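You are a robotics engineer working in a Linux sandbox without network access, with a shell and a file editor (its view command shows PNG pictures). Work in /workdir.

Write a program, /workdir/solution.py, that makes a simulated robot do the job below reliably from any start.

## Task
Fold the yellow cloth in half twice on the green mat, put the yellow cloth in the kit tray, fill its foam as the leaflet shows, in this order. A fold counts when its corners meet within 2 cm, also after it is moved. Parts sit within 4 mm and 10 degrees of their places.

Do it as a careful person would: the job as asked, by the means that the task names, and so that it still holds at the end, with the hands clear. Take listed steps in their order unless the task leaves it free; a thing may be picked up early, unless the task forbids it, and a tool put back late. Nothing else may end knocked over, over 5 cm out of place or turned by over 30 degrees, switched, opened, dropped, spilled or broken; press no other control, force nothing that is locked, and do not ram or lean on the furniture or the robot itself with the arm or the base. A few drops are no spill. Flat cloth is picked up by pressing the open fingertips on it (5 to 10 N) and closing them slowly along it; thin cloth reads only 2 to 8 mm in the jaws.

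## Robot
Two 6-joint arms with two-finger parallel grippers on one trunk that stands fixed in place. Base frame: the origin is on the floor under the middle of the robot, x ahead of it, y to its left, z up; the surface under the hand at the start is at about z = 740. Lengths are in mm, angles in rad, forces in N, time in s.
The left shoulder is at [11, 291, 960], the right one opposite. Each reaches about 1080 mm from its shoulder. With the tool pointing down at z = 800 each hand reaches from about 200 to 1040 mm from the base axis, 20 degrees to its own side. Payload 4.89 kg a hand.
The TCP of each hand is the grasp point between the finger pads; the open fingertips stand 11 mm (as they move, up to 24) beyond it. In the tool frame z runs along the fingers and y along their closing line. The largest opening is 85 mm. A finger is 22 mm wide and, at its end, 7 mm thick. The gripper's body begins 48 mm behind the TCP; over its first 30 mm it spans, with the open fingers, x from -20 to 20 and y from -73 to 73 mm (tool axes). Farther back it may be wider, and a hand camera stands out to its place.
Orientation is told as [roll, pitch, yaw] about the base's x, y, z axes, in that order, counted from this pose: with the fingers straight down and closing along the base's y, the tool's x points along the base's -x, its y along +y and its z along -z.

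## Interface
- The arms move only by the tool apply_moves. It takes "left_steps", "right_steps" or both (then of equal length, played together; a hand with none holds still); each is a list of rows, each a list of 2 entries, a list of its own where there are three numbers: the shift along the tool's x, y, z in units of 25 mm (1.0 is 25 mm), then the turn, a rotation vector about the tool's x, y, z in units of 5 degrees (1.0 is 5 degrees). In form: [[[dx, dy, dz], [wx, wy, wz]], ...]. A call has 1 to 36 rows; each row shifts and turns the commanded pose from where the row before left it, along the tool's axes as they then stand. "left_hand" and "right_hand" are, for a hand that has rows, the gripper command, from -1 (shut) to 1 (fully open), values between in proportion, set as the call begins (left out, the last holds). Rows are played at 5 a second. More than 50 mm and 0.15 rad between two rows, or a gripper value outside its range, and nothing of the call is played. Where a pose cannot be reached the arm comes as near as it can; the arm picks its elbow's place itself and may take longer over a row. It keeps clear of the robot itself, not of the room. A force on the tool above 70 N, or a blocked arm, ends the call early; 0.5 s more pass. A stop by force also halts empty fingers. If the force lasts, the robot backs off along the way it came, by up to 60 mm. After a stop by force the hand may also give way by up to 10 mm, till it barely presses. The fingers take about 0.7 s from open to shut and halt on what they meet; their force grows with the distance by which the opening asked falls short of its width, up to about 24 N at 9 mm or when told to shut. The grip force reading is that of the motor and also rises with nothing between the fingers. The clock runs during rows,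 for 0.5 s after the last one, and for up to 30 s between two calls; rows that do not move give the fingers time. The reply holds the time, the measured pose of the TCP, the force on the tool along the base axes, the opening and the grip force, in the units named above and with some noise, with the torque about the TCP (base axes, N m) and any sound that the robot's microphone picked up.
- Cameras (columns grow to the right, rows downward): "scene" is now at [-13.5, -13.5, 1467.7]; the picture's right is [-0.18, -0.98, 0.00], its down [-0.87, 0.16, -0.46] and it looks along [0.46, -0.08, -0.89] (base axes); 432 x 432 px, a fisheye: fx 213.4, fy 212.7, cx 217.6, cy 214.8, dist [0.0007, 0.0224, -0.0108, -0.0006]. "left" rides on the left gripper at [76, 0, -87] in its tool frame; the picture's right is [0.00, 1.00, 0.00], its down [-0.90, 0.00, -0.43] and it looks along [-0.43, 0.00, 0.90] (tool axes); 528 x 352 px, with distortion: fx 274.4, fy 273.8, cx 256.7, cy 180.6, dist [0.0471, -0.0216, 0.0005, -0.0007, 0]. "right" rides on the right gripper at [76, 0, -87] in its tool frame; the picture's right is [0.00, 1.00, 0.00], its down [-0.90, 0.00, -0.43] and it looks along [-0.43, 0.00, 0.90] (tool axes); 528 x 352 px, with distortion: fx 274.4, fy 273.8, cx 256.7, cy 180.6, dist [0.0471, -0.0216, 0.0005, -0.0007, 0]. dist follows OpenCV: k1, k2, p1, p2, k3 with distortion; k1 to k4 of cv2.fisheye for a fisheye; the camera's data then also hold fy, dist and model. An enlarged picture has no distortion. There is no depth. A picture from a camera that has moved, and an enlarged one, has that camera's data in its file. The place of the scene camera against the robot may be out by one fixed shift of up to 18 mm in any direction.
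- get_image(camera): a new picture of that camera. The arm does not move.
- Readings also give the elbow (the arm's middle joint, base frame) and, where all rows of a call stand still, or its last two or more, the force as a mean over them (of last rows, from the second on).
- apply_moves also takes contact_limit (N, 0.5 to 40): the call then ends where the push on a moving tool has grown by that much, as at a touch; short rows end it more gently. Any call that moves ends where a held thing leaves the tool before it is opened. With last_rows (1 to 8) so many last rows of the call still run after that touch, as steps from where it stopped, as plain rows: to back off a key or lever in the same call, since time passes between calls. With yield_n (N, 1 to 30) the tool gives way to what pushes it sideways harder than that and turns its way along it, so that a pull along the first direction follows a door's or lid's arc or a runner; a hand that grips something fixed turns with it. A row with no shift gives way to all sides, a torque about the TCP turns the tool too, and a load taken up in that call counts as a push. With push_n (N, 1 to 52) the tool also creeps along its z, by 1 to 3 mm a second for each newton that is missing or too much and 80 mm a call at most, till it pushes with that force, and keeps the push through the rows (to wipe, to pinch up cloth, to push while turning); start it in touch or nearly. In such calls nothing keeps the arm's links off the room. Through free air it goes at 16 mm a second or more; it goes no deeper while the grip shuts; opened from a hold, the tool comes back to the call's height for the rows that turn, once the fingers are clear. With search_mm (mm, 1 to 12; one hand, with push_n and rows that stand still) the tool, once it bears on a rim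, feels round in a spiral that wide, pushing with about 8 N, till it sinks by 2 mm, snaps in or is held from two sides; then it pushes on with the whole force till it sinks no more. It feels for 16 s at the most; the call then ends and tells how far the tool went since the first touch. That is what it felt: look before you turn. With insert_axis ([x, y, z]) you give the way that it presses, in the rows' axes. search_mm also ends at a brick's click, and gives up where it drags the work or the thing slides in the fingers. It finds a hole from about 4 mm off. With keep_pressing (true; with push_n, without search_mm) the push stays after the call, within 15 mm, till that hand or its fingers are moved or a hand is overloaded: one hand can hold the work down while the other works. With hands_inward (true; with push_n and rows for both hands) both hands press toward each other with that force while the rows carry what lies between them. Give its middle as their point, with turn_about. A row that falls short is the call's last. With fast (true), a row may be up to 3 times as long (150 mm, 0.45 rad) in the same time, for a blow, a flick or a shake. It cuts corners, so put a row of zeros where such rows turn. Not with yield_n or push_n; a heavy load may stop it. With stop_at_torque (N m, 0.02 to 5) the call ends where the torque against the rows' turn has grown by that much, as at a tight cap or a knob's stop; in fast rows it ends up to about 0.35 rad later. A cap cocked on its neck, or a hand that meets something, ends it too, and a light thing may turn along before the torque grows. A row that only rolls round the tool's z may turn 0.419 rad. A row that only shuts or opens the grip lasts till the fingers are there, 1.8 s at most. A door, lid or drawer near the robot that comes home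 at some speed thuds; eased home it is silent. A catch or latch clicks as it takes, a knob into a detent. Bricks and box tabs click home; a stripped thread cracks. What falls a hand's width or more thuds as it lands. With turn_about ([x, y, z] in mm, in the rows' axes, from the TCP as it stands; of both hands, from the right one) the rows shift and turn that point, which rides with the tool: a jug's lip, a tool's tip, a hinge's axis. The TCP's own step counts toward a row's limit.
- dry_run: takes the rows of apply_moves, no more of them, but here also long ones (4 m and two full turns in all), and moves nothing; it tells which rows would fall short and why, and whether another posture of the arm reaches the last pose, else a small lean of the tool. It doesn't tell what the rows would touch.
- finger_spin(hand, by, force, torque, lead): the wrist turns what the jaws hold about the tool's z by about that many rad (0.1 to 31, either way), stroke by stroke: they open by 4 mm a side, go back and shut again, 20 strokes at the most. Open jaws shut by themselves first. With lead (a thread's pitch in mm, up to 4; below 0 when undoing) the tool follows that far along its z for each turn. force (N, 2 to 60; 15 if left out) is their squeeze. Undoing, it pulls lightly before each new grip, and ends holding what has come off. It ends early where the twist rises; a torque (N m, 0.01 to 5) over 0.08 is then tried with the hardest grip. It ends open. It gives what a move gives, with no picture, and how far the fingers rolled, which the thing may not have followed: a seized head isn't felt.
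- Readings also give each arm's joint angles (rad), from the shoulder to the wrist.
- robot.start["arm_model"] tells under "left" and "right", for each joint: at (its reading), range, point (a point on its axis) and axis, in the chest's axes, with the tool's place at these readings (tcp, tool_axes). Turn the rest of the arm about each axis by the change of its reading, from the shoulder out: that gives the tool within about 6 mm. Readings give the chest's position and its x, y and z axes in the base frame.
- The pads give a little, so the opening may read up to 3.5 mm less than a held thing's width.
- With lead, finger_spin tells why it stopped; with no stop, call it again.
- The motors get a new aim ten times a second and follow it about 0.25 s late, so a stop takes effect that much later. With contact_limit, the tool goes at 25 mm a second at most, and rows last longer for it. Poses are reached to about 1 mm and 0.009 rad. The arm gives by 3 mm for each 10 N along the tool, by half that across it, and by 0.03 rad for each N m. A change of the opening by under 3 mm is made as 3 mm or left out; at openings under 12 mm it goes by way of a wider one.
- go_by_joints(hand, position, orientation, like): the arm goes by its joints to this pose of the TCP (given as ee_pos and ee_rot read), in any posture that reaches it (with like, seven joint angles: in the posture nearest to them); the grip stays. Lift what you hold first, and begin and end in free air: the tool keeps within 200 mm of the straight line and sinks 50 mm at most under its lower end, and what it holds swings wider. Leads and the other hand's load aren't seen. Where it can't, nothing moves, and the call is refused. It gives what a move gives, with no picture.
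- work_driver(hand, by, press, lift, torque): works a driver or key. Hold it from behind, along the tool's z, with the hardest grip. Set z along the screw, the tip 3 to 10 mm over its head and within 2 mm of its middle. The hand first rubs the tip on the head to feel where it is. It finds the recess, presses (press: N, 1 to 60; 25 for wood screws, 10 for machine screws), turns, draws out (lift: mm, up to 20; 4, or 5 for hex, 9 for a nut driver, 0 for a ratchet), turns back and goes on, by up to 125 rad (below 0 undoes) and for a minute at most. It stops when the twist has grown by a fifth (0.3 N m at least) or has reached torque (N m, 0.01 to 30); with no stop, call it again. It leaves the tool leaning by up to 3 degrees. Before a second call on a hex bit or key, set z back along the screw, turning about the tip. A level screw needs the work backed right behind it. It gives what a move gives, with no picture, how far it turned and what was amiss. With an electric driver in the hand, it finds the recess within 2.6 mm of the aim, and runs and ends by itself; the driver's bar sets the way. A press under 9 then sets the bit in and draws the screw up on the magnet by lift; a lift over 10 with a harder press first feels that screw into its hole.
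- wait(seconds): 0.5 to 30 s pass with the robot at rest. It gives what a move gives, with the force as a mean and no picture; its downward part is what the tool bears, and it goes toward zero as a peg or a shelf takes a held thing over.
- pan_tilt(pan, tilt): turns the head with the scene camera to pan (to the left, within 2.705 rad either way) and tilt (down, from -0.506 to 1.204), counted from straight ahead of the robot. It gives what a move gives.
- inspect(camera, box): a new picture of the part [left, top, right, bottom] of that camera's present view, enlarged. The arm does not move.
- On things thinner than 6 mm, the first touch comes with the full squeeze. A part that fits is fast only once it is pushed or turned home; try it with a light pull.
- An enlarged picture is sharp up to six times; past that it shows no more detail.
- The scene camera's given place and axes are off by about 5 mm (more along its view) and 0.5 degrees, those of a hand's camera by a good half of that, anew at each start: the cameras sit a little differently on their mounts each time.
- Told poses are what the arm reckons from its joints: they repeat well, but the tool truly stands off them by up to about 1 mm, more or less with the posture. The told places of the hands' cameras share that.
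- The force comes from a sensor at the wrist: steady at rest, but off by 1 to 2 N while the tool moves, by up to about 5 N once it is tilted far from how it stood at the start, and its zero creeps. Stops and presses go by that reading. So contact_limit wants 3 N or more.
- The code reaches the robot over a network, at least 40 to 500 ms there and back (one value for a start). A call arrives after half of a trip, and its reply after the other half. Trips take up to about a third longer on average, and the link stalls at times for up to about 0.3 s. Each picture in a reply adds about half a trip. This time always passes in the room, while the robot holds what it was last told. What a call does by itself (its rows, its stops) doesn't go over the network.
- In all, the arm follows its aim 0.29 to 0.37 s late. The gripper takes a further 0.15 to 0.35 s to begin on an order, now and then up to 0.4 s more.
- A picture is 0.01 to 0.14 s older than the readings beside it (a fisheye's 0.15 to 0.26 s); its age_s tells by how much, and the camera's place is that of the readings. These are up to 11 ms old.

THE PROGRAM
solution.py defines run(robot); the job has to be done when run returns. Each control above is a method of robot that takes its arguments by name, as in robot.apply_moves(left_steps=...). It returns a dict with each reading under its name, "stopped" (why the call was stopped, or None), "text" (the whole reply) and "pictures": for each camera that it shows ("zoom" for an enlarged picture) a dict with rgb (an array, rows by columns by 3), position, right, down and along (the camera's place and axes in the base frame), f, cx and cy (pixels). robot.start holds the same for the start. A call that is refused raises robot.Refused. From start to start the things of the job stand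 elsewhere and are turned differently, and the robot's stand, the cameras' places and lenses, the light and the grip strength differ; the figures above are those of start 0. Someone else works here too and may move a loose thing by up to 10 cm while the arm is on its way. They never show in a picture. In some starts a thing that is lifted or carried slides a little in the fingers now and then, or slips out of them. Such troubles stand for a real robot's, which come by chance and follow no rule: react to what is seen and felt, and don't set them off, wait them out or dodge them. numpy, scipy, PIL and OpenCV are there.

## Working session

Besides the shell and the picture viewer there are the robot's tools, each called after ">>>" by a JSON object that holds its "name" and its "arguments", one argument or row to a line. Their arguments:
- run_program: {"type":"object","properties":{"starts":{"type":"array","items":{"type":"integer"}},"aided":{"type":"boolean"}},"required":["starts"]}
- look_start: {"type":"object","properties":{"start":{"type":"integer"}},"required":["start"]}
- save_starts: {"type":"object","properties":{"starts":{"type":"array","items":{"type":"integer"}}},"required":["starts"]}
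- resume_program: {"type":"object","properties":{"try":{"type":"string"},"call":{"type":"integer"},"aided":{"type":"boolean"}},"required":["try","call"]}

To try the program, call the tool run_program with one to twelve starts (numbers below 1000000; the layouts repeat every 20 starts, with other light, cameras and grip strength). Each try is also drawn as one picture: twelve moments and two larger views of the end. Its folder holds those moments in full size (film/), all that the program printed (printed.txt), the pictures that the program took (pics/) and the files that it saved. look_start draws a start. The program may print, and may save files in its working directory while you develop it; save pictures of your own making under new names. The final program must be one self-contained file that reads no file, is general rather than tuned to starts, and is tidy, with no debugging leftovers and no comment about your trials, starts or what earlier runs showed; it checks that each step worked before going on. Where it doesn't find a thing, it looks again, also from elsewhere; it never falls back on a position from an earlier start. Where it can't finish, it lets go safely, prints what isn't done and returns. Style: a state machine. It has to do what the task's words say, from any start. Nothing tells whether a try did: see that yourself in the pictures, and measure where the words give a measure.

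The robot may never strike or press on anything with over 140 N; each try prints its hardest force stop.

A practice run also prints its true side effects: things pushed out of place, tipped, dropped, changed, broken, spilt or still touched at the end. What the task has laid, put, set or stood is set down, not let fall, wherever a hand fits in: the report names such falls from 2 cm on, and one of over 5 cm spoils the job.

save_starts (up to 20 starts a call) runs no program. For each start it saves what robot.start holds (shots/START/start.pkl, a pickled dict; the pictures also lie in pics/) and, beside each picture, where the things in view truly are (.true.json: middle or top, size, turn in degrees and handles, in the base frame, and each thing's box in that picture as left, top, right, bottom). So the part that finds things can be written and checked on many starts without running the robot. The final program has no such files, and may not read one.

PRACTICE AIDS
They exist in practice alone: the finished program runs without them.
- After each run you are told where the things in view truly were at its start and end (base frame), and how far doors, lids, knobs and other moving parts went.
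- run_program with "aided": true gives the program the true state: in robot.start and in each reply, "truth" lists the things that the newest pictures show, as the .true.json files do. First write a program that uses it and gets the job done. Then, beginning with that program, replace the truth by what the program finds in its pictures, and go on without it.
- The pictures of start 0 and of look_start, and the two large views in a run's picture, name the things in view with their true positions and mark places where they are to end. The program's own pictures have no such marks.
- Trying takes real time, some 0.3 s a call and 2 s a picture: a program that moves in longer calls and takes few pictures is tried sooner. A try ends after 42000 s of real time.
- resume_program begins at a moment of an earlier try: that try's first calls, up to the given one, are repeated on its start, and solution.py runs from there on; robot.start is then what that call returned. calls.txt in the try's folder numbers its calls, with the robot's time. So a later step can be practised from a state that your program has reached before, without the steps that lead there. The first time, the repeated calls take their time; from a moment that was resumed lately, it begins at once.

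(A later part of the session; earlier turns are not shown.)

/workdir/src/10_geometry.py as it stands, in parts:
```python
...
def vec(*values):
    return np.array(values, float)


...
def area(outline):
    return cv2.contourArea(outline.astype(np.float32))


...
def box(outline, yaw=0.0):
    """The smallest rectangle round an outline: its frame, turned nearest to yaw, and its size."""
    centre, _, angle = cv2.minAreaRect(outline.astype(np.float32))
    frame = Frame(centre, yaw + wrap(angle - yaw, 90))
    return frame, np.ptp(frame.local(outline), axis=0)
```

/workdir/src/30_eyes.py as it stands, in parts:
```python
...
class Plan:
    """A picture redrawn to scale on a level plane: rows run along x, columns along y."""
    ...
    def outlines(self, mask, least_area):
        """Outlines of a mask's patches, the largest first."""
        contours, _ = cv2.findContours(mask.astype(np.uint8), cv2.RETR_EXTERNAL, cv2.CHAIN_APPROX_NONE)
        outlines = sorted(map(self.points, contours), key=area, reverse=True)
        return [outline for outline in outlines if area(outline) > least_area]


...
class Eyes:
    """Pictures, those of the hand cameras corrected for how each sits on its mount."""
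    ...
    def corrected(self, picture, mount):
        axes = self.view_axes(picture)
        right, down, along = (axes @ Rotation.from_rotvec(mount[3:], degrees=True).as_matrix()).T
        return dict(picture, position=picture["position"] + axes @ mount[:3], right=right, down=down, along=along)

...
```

```bash
cd /workdir && cat dev/c1.py dev/f1.py dev/f5.py dev/f6.py dev/g3.py dev/g4.py; nproc; free -g
```

```text
MZ=744.; L=300.
def look(a,robot,c,name,z=1090):
    paths={'left':[(at(c+[40,0],z),tool(0,15))]}
    paths['right']=[(vec(560,min(c[1]-330,-250),960),tool(45))]
    a.follow(paths,opening=85)
    p=robot.get_image(camera='left')['pictures']['left']
    pl=Plan(p,c,210,MZ+2); o=pl.outlines(yellow(pl.rgb))[0]
    SAVE(pl,f'o{SPY.n:03d}_'+name,SPY.corners())
    RES(SPY.n,name,'area',round(area(o)),SPY.corners().astype(int).tolist(),SPY.truth['yellow cloth']['lies_open'],SPY.truth['yellow cloth']['top_z'])
    return o
def pinch(a,grips,opening=50,force=7,high=60,low=6):
    a.follow({h:[(at(p,max(a.position(h)[2]-100,MZ+TIP+high)),R),(at(p,MZ+TIP+high),R),(at(p,MZ+TIP+low),R)] for h,(p,R) in grips.items()},opening=opening)
    todo=list(grips)
    for k in range(3):
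        a.rest(todo,4,push_n=force)
        a.rest(todo,6,opening=0,push_n=force)
        w=[(a.width(h),a.reading[h+'_grasp_force']) for h in todo]
        a.rest(todo,2,opening=0)
        a.shift(todo,UP*14,speed=60)
        RES('   pinch',opening,force,[h[0] for h in todo],w,[(a.width(h),a.reading[h+'_grasp_force']) for h in todo])
        todo=[h for h in todo if a.width(h)<0.8]
        if not todo: return True
        opening+=10; a.rest(todo,3,opening=opening)
    return False
def release(a,hands,opening=50,press=0):
    if press:
        a.rest(hands,3,push_n=press); a.rest(hands,4,opening=opening,push_n=press)
    else: a.rest(hands,3,opening=opening)
    a.shift(hands,UP*70,speed=120)
def drag(a,o,to):
    tip=extreme(o,vec(-1,0)); g=o[o[:,0]<tip[0]+70].mean(0)+[8,0]
    pinch(a,{'left':(g,tool(0))},opening=60)
    d=to-centroid(o)
    a.follow({'left':[(at(g,785),None),(at(g+[d[0]*.3,d[1]],785),None),(at(g+d,785),None),(at(g+d,778),None)]},speed=140)
    release(a,['left'],60)
    return to
def along(o,p,sign,dist):
    i=np.argmin(np.linalg.norm(o-p,axis=1)); q=np.roll(o,-i,0)[::sign]
    return unit(q[np.argmax(np.linalg.norm(q-p,axis=1)>dist)]-p)
def spread(a,o,u,home,opening,fan=45,press=0,force=7):
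    b=bearing(u); c=centroid(o); sg=np.sign(u[0])
    pts=sorted([extreme(o,heading(b+s*fan)) for s in(1,-1)],key=lambda p:-p[1]); grips={}
    for h,p in zip(HANDS,pts):
        sd=min([along(o,p,s,60) for s in(1,-1)],key=lambda d:d@u); inw=left_of(sd)*np.sign(left_of(sd)@(c-p))
        grips[h]=(p+inw*12+sd*(opening/2+8),tool(bearing(inw)))
    if not pinch(a,grips,opening,force):
        release(a,HANDS); return c
    gap=norm(grips['left'][0]-grips['right'][0])/2; x=home[0]-150*sg; y=home[1]
    R={h:leaned(tool(-90*SIDE[h]),vec(-1,0),0 if sg>0 else 20) for h in HANDS}
    a.follow({h:[(at(grips[h][0]-u*40,900),None),(vec(x,y+SIDE[h]*gap,1075),R[h])] for h in HANDS})
    a.follow({h:[(vec(x,y+SIDE[h]*145,1075),None)] for h in HANDS},speed=20,contact_limit=3)
    gap=(a.position('left')[1]-a.position('right')[1])/2; RES('   gap',round(2*gap),a.force('left'),a.force('right'),a.width('left'),a.width('right'),SPY.corners().astype(int).tolist())
    gap-=1
    path=[(-10,1050),(30,990),(170,840),(250,790),(285,774)]
    a.follow({h:[(vec(x+px*sg,y+SIDE[h]*gap,z),R[h] if k<2 else tool(-90*SIDE[h])) for k,(px,z) in enumerate(path)] for h in HANDS},speed=150)
    release(a,HANDS,opening,press)
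    return home
def flatten(a,robot,var):
    mat=vec(*SPY.truth['kit tray_top']['top'][:2])+[95,370]; home=mat+[-40,-60]
    o=look(a,robot,vec(*SPY.truth['yellow cloth']['centre'][:2]),'start')
    c=drag(a,o,vec(620,home[1]-20)); o=look(a,robot,c,'dragged')
    m=cv2.moments(o.astype(np.float32)); u=heading(np.degrees(0.5*np.arctan2(2*m['mu11'],m['mu20']-m['mu02'])))
    c=spread(a,o,u,home,50,55); o=look(a,robot,c,'s1')
    for k,v in enumerate(var):
        c=spread(a,o,vec(-1 if k%2==0 else 1,0),home,**v); o=look(a,robot,c,f's{k+2}')
    return o,home
MZ=744.
def tip(p,z,R): return (at(p,z)-TIP*R[:,2],R)
def look(a,robot,c,name,z=1050):
    paths={'left':[(at(c+[20,0],z),tool(0,15))]}
    paths['right']=[(vec(560,min(c[1]-330,-250),960),tool(45))]
    a.follow(paths,opening=85)
    p=robot.get_image(camera='left')['pictures']['left']
    pl=Plan(p,c,210,MZ+3); o=pl.outlines(yellow(pl.rgb))[0]
    SAVE(pl,f'o{SPY.n:03d}_'+name,SPY.corners())
    RES(SPY.n,name,'area',round(area(o)),np.round(np.hstack(cv2.minAreaRect(o.astype(np.float32)))),SPY.corners().astype(int).tolist(),SPY.truth['yellow cloth']['lies_open'],SPY.truth['yellow cloth']['top_z'])
    return o
def snap(robot,p,name,half=45):
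    q=project(robot.start['pictures']['scene'] if 'scene' in robot.start['pictures'] else SCENE,p)
    r=robot.inspect(camera='scene',box=[int(q[0]-half),int(q[1]-half),int(q[0]+half),int(q[1]+half)])
    cv2.imwrite(f'o{SPY.n:03d}_{name}.png',r['pictures']['zoom']['rgb'][...,::-1])
def hsnap(robot,h,name):
    r=robot.get_image(camera=h); cv2.imwrite(f'o{SPY.n:03d}_{name}_{h}.png',r['pictures'][h]['rgb'][...,::-1])
def pinch(a,grips,opening=50,force=7,high=60,low=6):
    a.follow({h:[tip(p,max(a.position(h)[2]-120,MZ+high),R),tip(p,MZ+high,R),tip(p,MZ+low,R)] for h,(p,R) in grips.items()},opening=opening)
    todo=list(grips)
    for k in range(3):
        a.rest(todo,4,push_n=force)
        a.rest(todo,6,opening=0,push_n=force)
        w=[(a.width(h),a.reading[h+'_grasp_force']) for h in todo]
        a.rest(todo,2,opening=0)
        a.shift(todo,UP*14,speed=60)
        RES('   pinch',opening,force,[h[0] for h in todo],w,[(a.width(h),a.reading[h+'_grasp_force']) for h in todo])
        todo=[h for h in todo if a.width(h)<0.8]
        if not todo: return True
        opening+=10; a.rest(todo,3,opening=opening)
    return False
def rotz(d): return Rotation.from_euler('z',d,degrees=True).as_matrix()
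def ridge(a,robot,grips,turn,end,u,name,opening=50,force=7,low=6,lead=30):
    if not pinch(a,grips,opening,force,low=low): return
    c=(grips['left'][0]+grips['right'][0])/2
    def pair(c2,z,t,lean=0):
        return {h:tip(c2+rotz(t)[:2,:2]@(p-c),z,leaned(rotz(t)@R,u,lean)) for h,(p,R) in grips.items()}
    def go(ps,**k): return a.follow({h:[p[h] for p in ps] for h in HANDS},**k)
    go([pair(c,MZ+175,0)],speed=120); a.rest(HANDS,3)
    RES('   up',SPY.corners().astype(int).tolist(),a.force('left'),a.force('right')); snap(robot,at(c,850),name+'up'); hsnap(robot,'right',name+'up')
    s=end-u*150
    go([pair(c+(s-c)*f,MZ+175,turn*f) for f in np.linspace(0,1,7)[1:]],speed=150); a.rest(HANDS,3)
    RES('   turned',SPY.corners().astype(int).tolist(),a.force('left'),a.force('right'))
    go([pair(s+u*d,MZ+z,turn,l) for d,z,l in[(0,145,0),(30,110,0),(100,45,lead*.7),(130,20,lead),(140,10,lead)]],speed=100)
    RES('   laid',SPY.corners().astype(int).tolist())
    a.rest(HANDS,4,opening=16)
    a.follow({h:[(a.position(h)+at(u*25,20),None),(a.position(h)+at(u*35,80),None)] for h in HANDS},speed=100)
def run(robot):
    global SCENE
    a=Arms(robot); SCENE=robot.get_image(camera='scene')['pictures']['scene']; a.reading=robot.wait(seconds=0.5)
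    ridge(a,robot,{'left':(vec(704,205),tool(90)),'right':(vec(704,-68),tool(90))},-90,vec(740,140),vec(0,1),'f1')
    o=look(a,robot,vec(740,65),'f1')
    c=(o.min(0)+o.max(0))/2; m=o[abs(o[:,0]-c[0])<20]; 
    ridge(a,robot,{'left':(vec(c[0],m[:,1].max()-17),tool(-90,-10)),'right':(vec(c[0],m[:,1].min()+22),tool(90,-10))},0,vec(640,65),vec(-1,0),'f2',low=9)
    o=look(a,robot,vec(715,65),'f2')
def ws(robot,h,name):
    r=robot.inspect(camera=h,box=[60,130,460,350]); cv2.imwrite(f'o{SPY.n:03d}_{name}.png',r['pictures']['zoom']['rgb'][::-1,::-1,::-1])
def run(robot):
    global SCENE
    a=Arms(robot); SCENE=robot.get_image(camera='scene')['pictures']['scene']; a.reading=robot.wait(seconds=0.5)
    A=vec(685,213); v=unit(vec(896,3)-A); u=heading(-135); F=A+149*v; M=F+150*u
    G={'left':(F+u*5,tool(-135,-20)),'right':(M-u*10,tool(45,-10))}
    for d in (0,20,40,60,90):
        a.follow({h:[tip(p+u*d,MZ+(35 if h=='left' else 10),R)] for h,(p,R) in G.items()},speed=60)
        ws(robot,'left',f'd{d}'); RES(d,a.width('right'),SPY.corners().astype(int).tolist())
    snap(robot,at(M,770),'scene',35)
def lay(a,robot,grips,turn,end,u,name,lead=30,deep={'left':0,'right':0},last=(140,14)):
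    c=(grips['left'][0]+grips['right'][0])/2
    def pair(c2,z,t,lean=0):
        out={}
        for h,(p,R) in grips.items():
            L=leaned(np.eye(3),rotz(t-turn)[:2,:2]@u,lean); P,R=tip(c2+rotz(t)[:2,:2]@(p-c),z,L@rotz(t)@R)
            P=P-L@UP*deep[h]; P[2]=max(P[2],MZ+last[1]-TIP*R[2,2]); out[h]=(P,R)
        return out
    def go(ps,**k):
        assert not a.follow({h:[p[h] for p in ps] for h in HANDS},**k)
    go([pair(c,MZ+35,0),pair(c,MZ+175,0)],speed=120); a.rest(HANDS,3)
    RES('   up',SPY.n,SPY.corners().astype(int).tolist(),a.force('left'),a.force('right'),a.width('left'),a.width('right')); snap(robot,at(c,850),name+'up')
    s=end-u*150
    go([pair(c+(s-c)*f,MZ+175,turn*f,lead*f) for f in np.linspace(0,1,5)[1:]],speed=150); a.rest(HANDS,3)
    ps=[pair(s+u*d,MZ+z,turn,lead) for d,z in[(0,145),(30,110),(100,45),(130,22),last]]
    for h in HANDS: ps[-1][h]=(ps[-1][h][0]-at(u*deep[h]/2,0),ps[-1][h][1])
    go(ps,speed=100)
    RES('   laid',SPY.n,SPY.corners().astype(int).tolist())
    a.rest(HANDS,4,opening=22)
    a.follow({h:[(a.position(h)+at(u*35,25),None),(a.position(h)+at(u*50,80),None)] for h in HANDS},speed=100)
    a.follow({h:[(a.position(h)+vec(-30,SIDE[h]*100,80),None)] for h in HANDS})
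def run(robot):
    global SCENE
    a=Arms(robot); SCENE=robot.get_image(camera='scene')['pictures']['scene']; a.reading=robot.wait(seconds=0.5)
    A=vec(685,213); v=unit(vec(896,3)-A); u=heading(-135); F=A+149*v+60*u; M=F+150*u
    R=tool(-135,-5)
    a.follow({'left':[tip(F-u*5,MZ+65,R)],'right':[tip(M-u*70,MZ+10,tool(45,-10))]},speed=60)
    a.follow({'right':[tip(M-u*10,MZ+10,tool(45,-10))]},speed=50)
    a.follow({'left':[tip(F+u*13,MZ+55,R),tip(F+u*13,MZ+9,R)]},opening=65,speed=50); ws(robot,'left','down')
    a.rest(['left'],6,opening=0); ws(robot,'left','shut'); RES(a.width('left'),SPY.corners().astype(int).tolist())
    G={'left':(F+u*15,tool(-135,-12)),'right':(M-u*10,tool(45,-10))}
    c=(F+M)/2-60*u
    lay(a,robot,G,45,c+vec(-75,0),vec(-1,0),'f2',deep={'left':18,'right':0})
    look(a,robot,c,'f2',950); snap(robot,at(c,750),'end',20)
def run(robot):
    global SCENE
    k=int(_os.path.basename(_os.getcwd())[:3])-21
    guide,d,op,zt=[(1,22,34,9),(0,25,55,9),(1,35,34,9)][k]
    a=Arms(robot); SCENE=robot.get_image(camera='scene')['pictures']['scene']; a.reading=robot.wait(seconds=0.5)
    A=vec(685,213); v=unit(vec(896,3)-A); u=heading(-135); F=A+149*v; M=F+150*u
    R=tool(-135,-10); RR=tool(45,-10)
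    a.follow({'left':[tip(F+u*18,MZ+(zt if guide else 45),R)],'right':[tip(M-u*10,MZ+10,RR)]},speed=60)
    a.rest(['left'],2,opening=op)
    a.shift(HANDS,at(u*d,0),speed=30); F=F+u*d; M=M+u*d
    a.follow({'left':[tip(F+u*18,MZ+zt,R)]},speed=50); ws(robot,'left','down'); RES(SPY.corners().astype(int).tolist())
    a.rest(['left'],6,opening=0); ws(robot,'left','shut'); RES(a.width('left'),SPY.corners().astype(int).tolist())
    G={'left':(F+u*18,R),'right':(M-u*10,RR)}
    c=(F+M)/2-d*u
    lay(a,robot,G,45,c+vec(-75,0),vec(-1,0),'f2')
    snap(robot,at(c,750),'end',20); RES(SPY.n,SPY.corners().astype(int).tolist(),SPY.truth['yellow cloth']['top_z'])
def spread3():
    C=SPY.corners(); return round(max(norm(p-q) for p in C for q in C),1)
def run(robot):
    global SCENE
    k=int(_os.path.basename(_os.getcwd())[:3])-30
    B=Body(_pickle.load(open('/workdir/shots/0/start.pkl','rb')))
    a=Arms(robot); SCENE=robot.get_image(camera='scene')['pictures']['scene']; a.reading=robot.wait(seconds=0.5)
    N={'left':vec(644,125),'right':vec(658,3)}; u=vec(-1,0); op=32; R0={h:tool(-90,-10*SIDE[h]) for h in HANDS}
    def go(ps,**k):
        RES('     gap',[round(B.gap(p)) for p in ps],'spare',[round(min(B.joints(h,*p[h])[-1] for h in HANDS)) for p in ps])
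        assert not a.follow({h:[p[h] for p in ps] for h in HANDS},**k)
    a.follow({h:[tip(N[h]+[0,SIDE[h]*130],MZ+170,tool(-20)),tip(N[h]+[0,SIDE[h]*80],MZ+150,R0[h])] for h in HANDS})
    go([{h:lower(N[h]-u*s,MZ+z,leaned(R0[h],u,38),op,u) for h in HANDS} for s,z in[(-10,60),(-10,6.5)]],opening=op)
    a.shift(HANDS,at(-u*13,0),speed=25); RES(a.force('left'),a.force('right'))
    a.rest(HANDS,5,opening=0); both(robot,'shut'); RES(SPY.n,a.width('left'),a.width('right'),SPY.corners().astype(int).tolist())
    half=norm(N['left']-N['right'])/2; c=(N['left']+N['right'])/2
    def pair(c,z,l): return {h:tip(c+[0,SIDE[h]*half],MZ+z,leaned(R0[h],u,l)) for h in HANDS}
    s=vec(765,-240)
    go([pair(c-u*30,50,30),pair(c-u*80,195,20)],speed=120); a.rest(HANDS,3); RES('up',SPY.n,SPY.corners().astype(int).tolist())
    go([pair(s+u*35,195,20)],speed=120); a.rest(HANDS,3); snap(robot,at(s,830),'over',35)
    go([pair(s+u*35,152,20),pair(s,150,20)],speed=50)
    P=[[(10,134),(40,122),(70,95),(110,45),(130,22),(140,14)],[(0,145),(30,110),(100,45),(130,22),(140,14)]][k]
    go([pair(s+u*d,z,25) for d,z in P],speed=80)
    RES('   laid',SPY.n,SPY.corners().astype(int).tolist(),a.force('left'),a.force('right'))
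    a.rest(HANDS,4,opening=16)
    a.shift(HANDS,at(u*25,50),speed=60)
    a.follow({'left':[(vec(600,150,1000),tool(-45))],'right':[(vec(500,-400,1000),tool(-45))]})
    snap(robot,vec(680,-240,750),'zend',22); RES(SPY.n,SPY.corners().astype(int).tolist(),SPY.truth['yellow cloth']['top_z'],spread3())
def run(robot):
    global SCENE
    k=int(_os.path.basename(_os.getcwd())[:3])-32
    a=Arms(robot); SCENE=robot.get_image(camera='scene')['pictures']['scene']; a.reading=robot.wait(seconds=0.5)
    N={'left':vec(644,125),'right':vec(658,3)}; u=vec(-1,0); R0={h:tool(-90,-10*SIDE[h]) for h in HANDS}
    def go(ps,**k): assert not a.follow({h:[p[h] for p in ps] for h in HANDS},**k)
    half=norm(N['left']-N['right'])/2
    def pair(x,z,l): return {h:tip(vec(680+x,-240+SIDE[h]*half),MZ+z,leaned(R0[h],u,l)) for h in HANDS}
    P=[[(150,195),(145,165),(110,145),(65,105),(0,50),(-40,22),(-52,12),(-62,10)],
       [(40,195),(45,150),(105,146),(100,135),(60,120),(25,90),(-20,45),(-40,22),(-52,12),(-62,10)]][k]
    go([pair(*P[0],30)],speed=120); a.rest(HANDS,3)
    go([pair(d,z,30) for d,z in P[1:]],speed=70)
    RES('   laid',SPY.n,SPY.corners().astype(int).tolist(),a.force('left'),a.force('right'))
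    a.rest(HANDS,4,opening=16)
    a.shift(HANDS,at(u*25,50),speed=60)
    a.follow({'left':[(vec(600,150,1000),tool(-45))],'right':[(vec(500,-400,1000),tool(-45))]})
    snap(robot,vec(680,-240,750),'zend',22); RES(SPY.n,SPY.corners().astype(int).tolist(),SPY.truth['yellow cloth']['top_z'],spread3())
2
               total        used        free      shared  buff/cache   available
Mem:               3           0           3           0           0           3
Swap:              0           0           0
```

```bash
cd /workdir && ls runs/034_start0 runs/034_start0/pics; cat runs/034_start0/res.txt; python3 -c "
import pickle,json
d=pickle.load(open('runs/034_start0/'+sorted(f for f in __import__('os').listdir('runs/034_start0') if f.startswith('p0'))[-1],'rb'))
for k,v in d['truth'].items(): print(k,v)
"
```

```text
runs/034_start0:
calls.txt
film
film.png
log.txt
mount.pkl
p002.pkl
p004.pkl
p007.pkl
p010.pkl
p013.pkl
p016.pkl
p019.pkl
p022.pkl
p025.pkl
p028.pkl
p030.pkl
p033.pkl
p036.pkl
p039.pkl
p042.pkl
p045.pkl
p048.pkl
pics
printed.txt
res.txt
solution.py

runs/034_start0/pics:
000_left.json
000_left.png
000_right.json
000_right.png
000_scene.json
000_scene.png
002_scene.json
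002_scene.png
004_scene.json
004_scene.png
008_right.json
008_right.png
011_right.json
011_right.png
015_right.json
015_right.png
018_right.json
018_right.png
023_left.json
023_left.png
026_left.json
026_left.png
030_left.json
030_left.png
033_left.json
033_left.png
036_left.json
036_left.png
040_right.json
040_right.png
044_right.json
044_right.png
047_right.json
047_right.png
051_right.json
051_right.png
055_right.json
055_right.png
058_right.json
058_right.png
4 [782.1 174.1] [810.8 244.3] [775.0, 180.0, 744.0] [771.0, 245.0, 759.0]
16 calibrate right [1.06, -0.54, -0.69, 0.14, 0.27, -0.27] 268 241 0.215
28 calibrate left [4.74, 0.71, 1.76, 0.35, 0.17, -0.3] 288 281 0.122
yellow cloth {'name': 'yellow cloth', 'centre': [771.0, 245.0, 759.0], 'corners': [[673.0, 219.0, 776.0], [874.0, 160.0, 745.0], [884.0, 318.0, 745.0], [690.0, 285.0, 754.0]], 'top_z': 792.0, 'own_corners': [[745.0, 285.0, 748.0], [690.0, 237.0, 745.0], [881.0, 188.0, 745.0], [884.0, 318.0, 745.0]], 'lies_open': 0.31}
green mat_top {'name': 'green mat', 'top': [775.0, 180.0, 744.0], 'size': [480.0, 400.0], 'yaw': 90.0}
kit tray_top {'name': 'kit tray', 'top': [680.0, -190.0, 744.0], 'size': [190.0, 190.0], 'yaw': -90.0}
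blue spray bottle {'name': 'blue spray bottle', 'centre': [791.0, -335.0, 789.0], 'size': [32.0, 32.0, 98.0], 'yaw': -42.0, 'tilt': 0, 'foot_top_z': [740.0, 838.0]}
red primer bottle {'name': 'red primer bottle', 'centre': [868.0, -366.0, 774.0], 'size': [22.0, 22.0, 68.0], 'yaw': -27.0, 'tilt': 0, 'foot_top_z': [740.0, 808.0]}
green wax tube {'name': 'green wax tube', 'centre': [481.0, -212.0, 780.0], 'size': [27.0, 27.0, 80.0], 'yaw': 6.0, 'tilt': 0, 'foot_top_z': [740.0, 820.0]}
pocket squeegee {'name': 'pocket squeegee', 'centre': [609.0, -345.0, 789.0], 'size': [58.0, 2.0, 90.0], 'yaw': -90.0, 'tilt': 2, 'foot_top_z': [744.0, 834.0]}
felt block {'name': 'felt block', 'centre': [708.0, -438.0, 770.0], 'size': [50.0, 18.0, 60.0], 'yaw': 129.0, 'tilt': 0, 'foot_top_z': [740.0, 800.0]}
kit tray {'name': 'kit tray', 'centre': [730.0, -190.0, 755.0], 'size': [200.0, 300.0, 30.0], 'yaw': -90.0, 'tilt': 0, 'foot_top_z': [740.0, 770.0]}
wax tin {'name': 'wax tin', 'centre': [530.0, 735.0, 748.0], 'size': [50.0, 50.0, 17.0], 'yaw': -100.0, 'tilt': 0, 'foot_top_z': [740.0, 757.0]}
cleaning kit leaflet {'name': 'cleaning kit leaflet', 'centre': [1030.0, -302.0, 873.0], 'size': [420.0, 193.0, 265.0], 'yaw': -91.0, 'tilt': 0, 'foot_top_z': [740.0, 1005.0]}
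```

```bash
cd /workdir && cat dev/mont.py; python3 dev/mont.py 3 528 runs/034_start0/pics/0{36_left,40_right,44_right,47_right,51_right,55_right,58_right,00_scene,04_scene}.png
```

```text
import sys,glob,os
from PIL import Image, ImageDraw
def mont(fs,out,cols=3,w=528):
    ims=[Image.open(f).convert('RGB') for f in fs]
    ims=[i.resize((w,int(i.height*w/i.width)),Image.LANCZOS) for i in ims]
    rows=[ims[i:i+cols] for i in range(0,len(ims),cols)]
    H=sum(max(i.height for i in r) for r in rows)
    W=Image.new('RGB',(w*cols,H)); y=0; k=0; d=ImageDraw.Draw(W)
    for r in rows:
        for j,i in enumerate(r):
            W.paste(i,(j*w,y)); d.text((j*w+3,y+3),'/'.join(fs[k].split('/')[1:]).replace('pics/',''),fill=(255,0,0)); k+=1
        y+=max(i.height for i in r)
    W.save(out)
if __name__=='__main__':
    cols=int(sys.argv[1]); w=int(sys.argv[2]); mont(sys.argv[3:],'view/m.png',cols,w)
```

View /workdir/view/m.png

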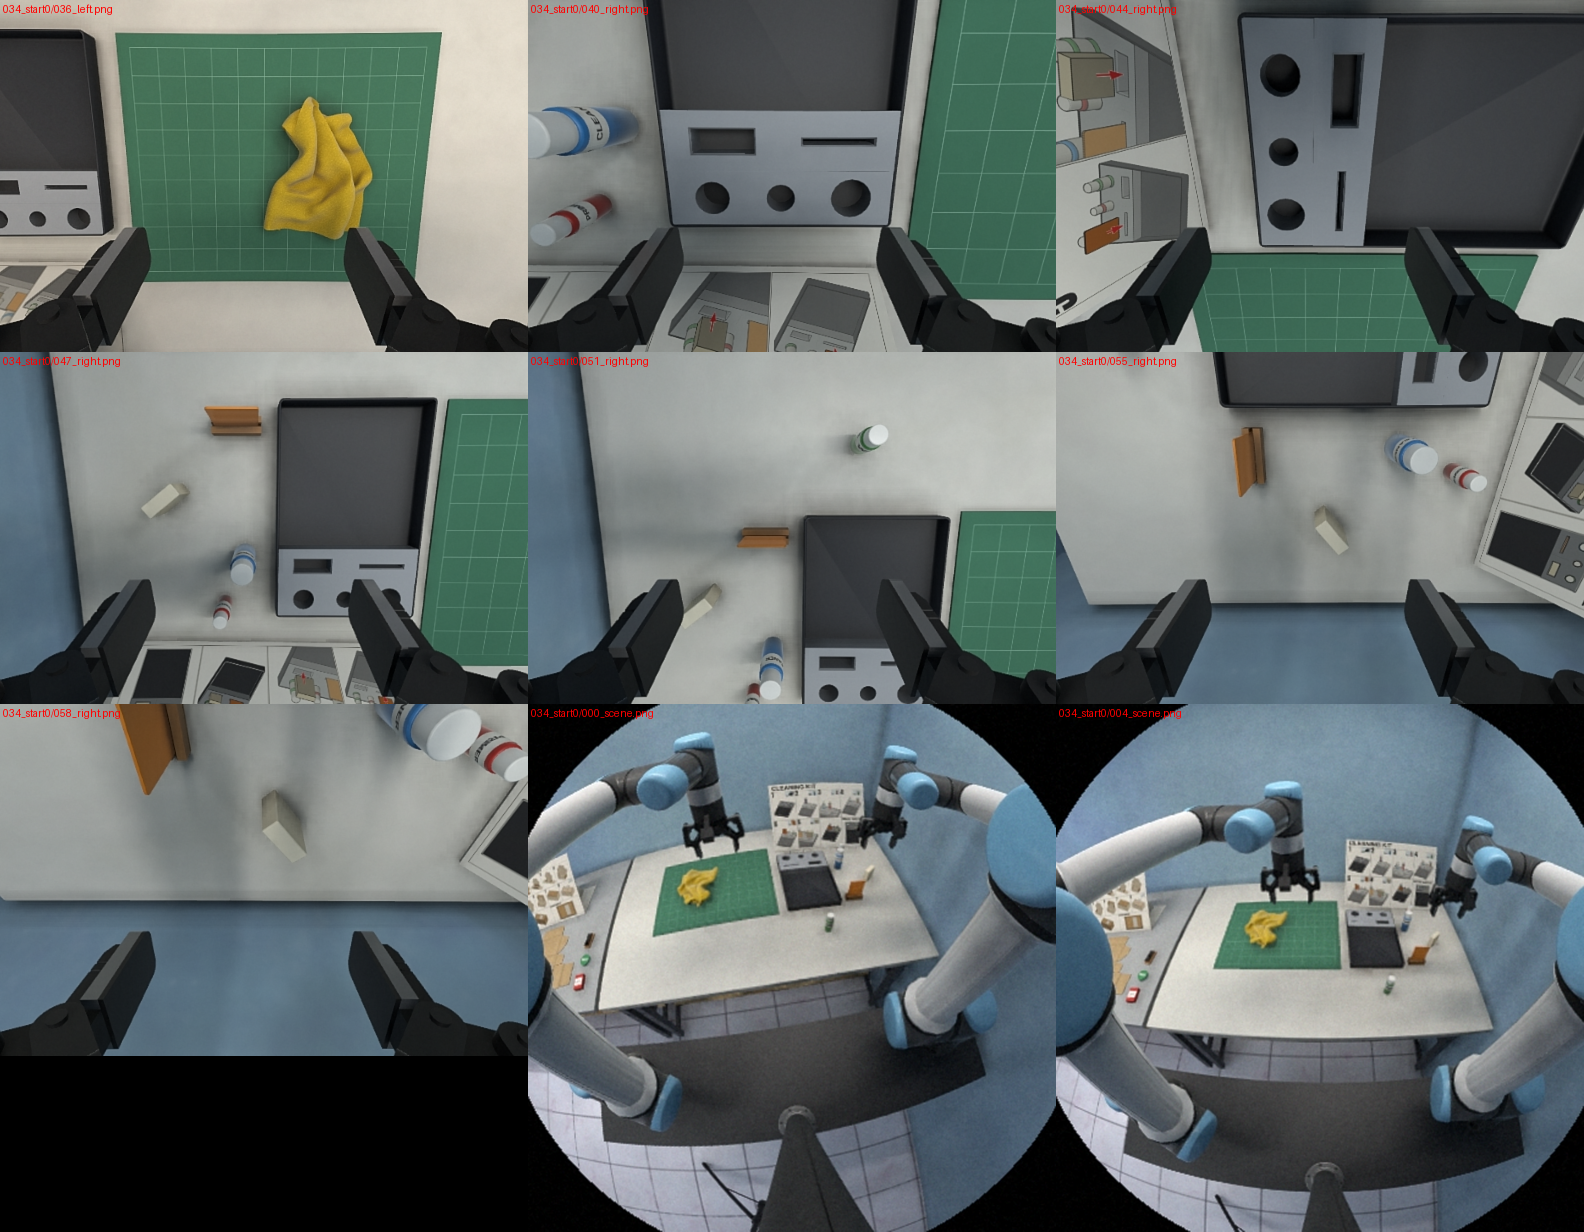

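```bash
cd /workdir && cat > dev/env.py <<'E'
import glob,pickle,sys,os
for f in sorted(glob.glob('/workdir/src/*.py')): exec(compile(open(f).read(),f,'exec'))
np.set_printoptions(precision=2,suppress=True,linewidth=200)
def DEV(*a): print(*a)
def SAVE(*a,**k): pass
def TRUE(): return ''
def load(f): return pickle.load(open(f,'rb'))
def corr(pic,m): return Eyes.corrected(Eyes,pic,m)
def show(ims,cols=3,name='m'):
    ims=[np.clip(i,0,255).astype(np.uint8) for i in ims]; ims=[np.dstack([i]*3) if i.ndim==2 else i for i in ims]
    h=max(i.shape[0] for i in ims); w=max(i.shape[1] for i in ims); rows=-(-len(ims)//cols)
    W=np.zeros((rows*h,cols*w,3),np.uint8)
    for k,i in enumerate(ims): W[k//cols*h:k//cols*h+i.shape[0],k%cols*w:k%cols*w+i.shape[1]]=i
    cv2.imwrite(f'/workdir/view/{name}.png',W[...,::-1])
E
cat > /tmp/a.py <<'E'
exec(open('dev/env.py').read())
m=load('runs/034_start0/mount.pkl')['right']; ims=[]
for z in (766,770):
  P=[Plan(corr(load(f'runs/034_start0/p0{n}.pkl')['pic'],m),vec(830,-190),110,z,0.4).rgb for n in(33,36,39)]
  ims.append(np.dstack([p.mean(2) for p in P])[::-1,::-1][110:440]*1.6)
ims+= [P[0][::-1,::-1][110:440]*1.6,P[1][::-1,::-1][110:440]*1.6]
show(ims,2)
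for z in (764,766,768,770):
  for n in (33,36,39):
    pl=Plan(corr(load(f'runs/034_start0/p0{n}.pkl')['pic'],m),vec(830,-190),110,z,0.25); g=cv2.GaussianBlur(pl.rgb.mean(2),(0,0),2)
    f=np.median(g[400:480,300:580]); os_=pl.outlines(g>0.8*f,5000)
    cs,_=cv2.findContours((g<0.75*f).astype(np.uint8),cv2.RETR_LIST,cv2.CHAIN_APPROX_NONE)
    r=[]
    for o in map(pl.points,cs):
        if 100<area(o)<25000:
            fr,s=box(o); r.append((*(fr.origin-[730,-190]).round(1),*s.round(1)))
    print(z,n,np.array(sorted(r,key=lambda t:round(t[1]/8))).tolist())
E
python3 /tmp/a.py
```

```text
764 33 [[124.9, -61.4, 32.0, 32.2], [73.4, -49.8, 23.5, 56.5], [124.8, 0.5, 26.5, 26.0], [98.2, 0.3, 103.5, 200.5], [72.5, 50.4, 7.0, 64.2], [124.3, 64.3, 36.1, 35.9]]
764 36 [[123.3, -59.4, 32.2, 32.4], [206.8, -43.6, 6.5, 62.2], [123.1, 2.5, 25.8, 26.0], [97.0, 3.0, 104.0, 201.0], [71.2, 52.3, 7.3, 64.5], [123.0, 66.4, 36.0, 35.8], [205.6, 95.5, 8.8, 29.0]]
764 39 [[125.5, -58.1, 31.0, 31.2], [74.5, -46.8, 22.8, 56.6], [205.6, -43.6, 8.8, 63.8], [99.4, 3.4, 102.3, 198.8], [73.9, 52.4, 6.8, 63.8]]
766 33 [[124.1, -61.2, 31.8, 32.0], [73.2, -49.4, 23.5, 56.2], [124.1, 0.4, 26.0, 26.2], [97.9, 0.3, 102.8, 199.0], [72.2, 50.0, 7.0, 64.0], [123.7, 63.8, 35.9, 35.7]]
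766 36 [[123.3, -59.6, 32.0, 32.0], [206.4, -44.1, 7.2, 62.8], [123.0, 1.8, 25.5, 26.0], [97.0, 2.1, 103.0, 199.2], [71.4, 51.2, 7.2, 64.0], [122.9, 65.1, 35.8, 35.2], [205.1, 94.8, 9.8, 30.5]]
766 39 [[124.6, -58.5, 30.8, 31.0], [205.0, -44.1, 10.0, 64.2], [73.9, -47.1, 22.8, 56.2], [98.6, 2.8, 101.8, 197.6], [73.2, 51.4, 6.8, 63.8]]
768 33 [[123.6, -60.4, 31.5, 31.6], [72.9, -49.0, 23.2, 55.5], [123.4, 0.5, 25.6, 26.0], [97.4, 0.4, 101.8, 197.2], [72.0, 49.6, 7.0, 63.2], [122.9, 63.3, 35.5, 35.4]]
768 36 [[122.9, -59.8, 31.8, 31.6], [205.9, -44.5, 8.2, 63.0], [122.8, 1.0, 25.5, 25.5], [97.0, 1.5, 102.0, 197.5], [71.8, 50.0, 7.0, 63.5], [122.4, 63.9, 35.4, 35.2]]
768 39 [[123.8, -58.9, 30.5, 30.8], [204.4, -44.4, 11.2, 65.2], [73.2, -47.5, 22.5, 56.0], [97.9, 2.1, 101.3, 196.6], [72.6, 50.4, 6.8, 63.2]]
770 33 [[122.6, -60.1, 31.2, 31.2], [72.8, -48.5, 23.0, 55.0], [122.6, 0.5, 25.6, 25.6], [97.0, 0.4, 101.0, 195.8], [71.8, 49.1, 7.0, 62.8], [122.3, 62.8, 35.4, 35.0]]
770 36 [[122.7, -59.9, 31.6, 31.5], [205.4, -45.1, 9.2, 63.2], [122.6, 0.4, 25.2, 25.2], [97.0, 0.9, 101.0, 195.8], [71.9, 48.9, 7.0, 62.8], [122.3, 62.8, 35.0, 35.0]]
770 39 [[122.8, -59.2, 30.5, 30.5], [203.6, -45.0, 12.8, 65.5], [72.5, -48.0, 22.3, 55.6], [97.1, 1.3, 100.8, 195.6], [72.0, 49.5, 6.8, 63.0]]
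```

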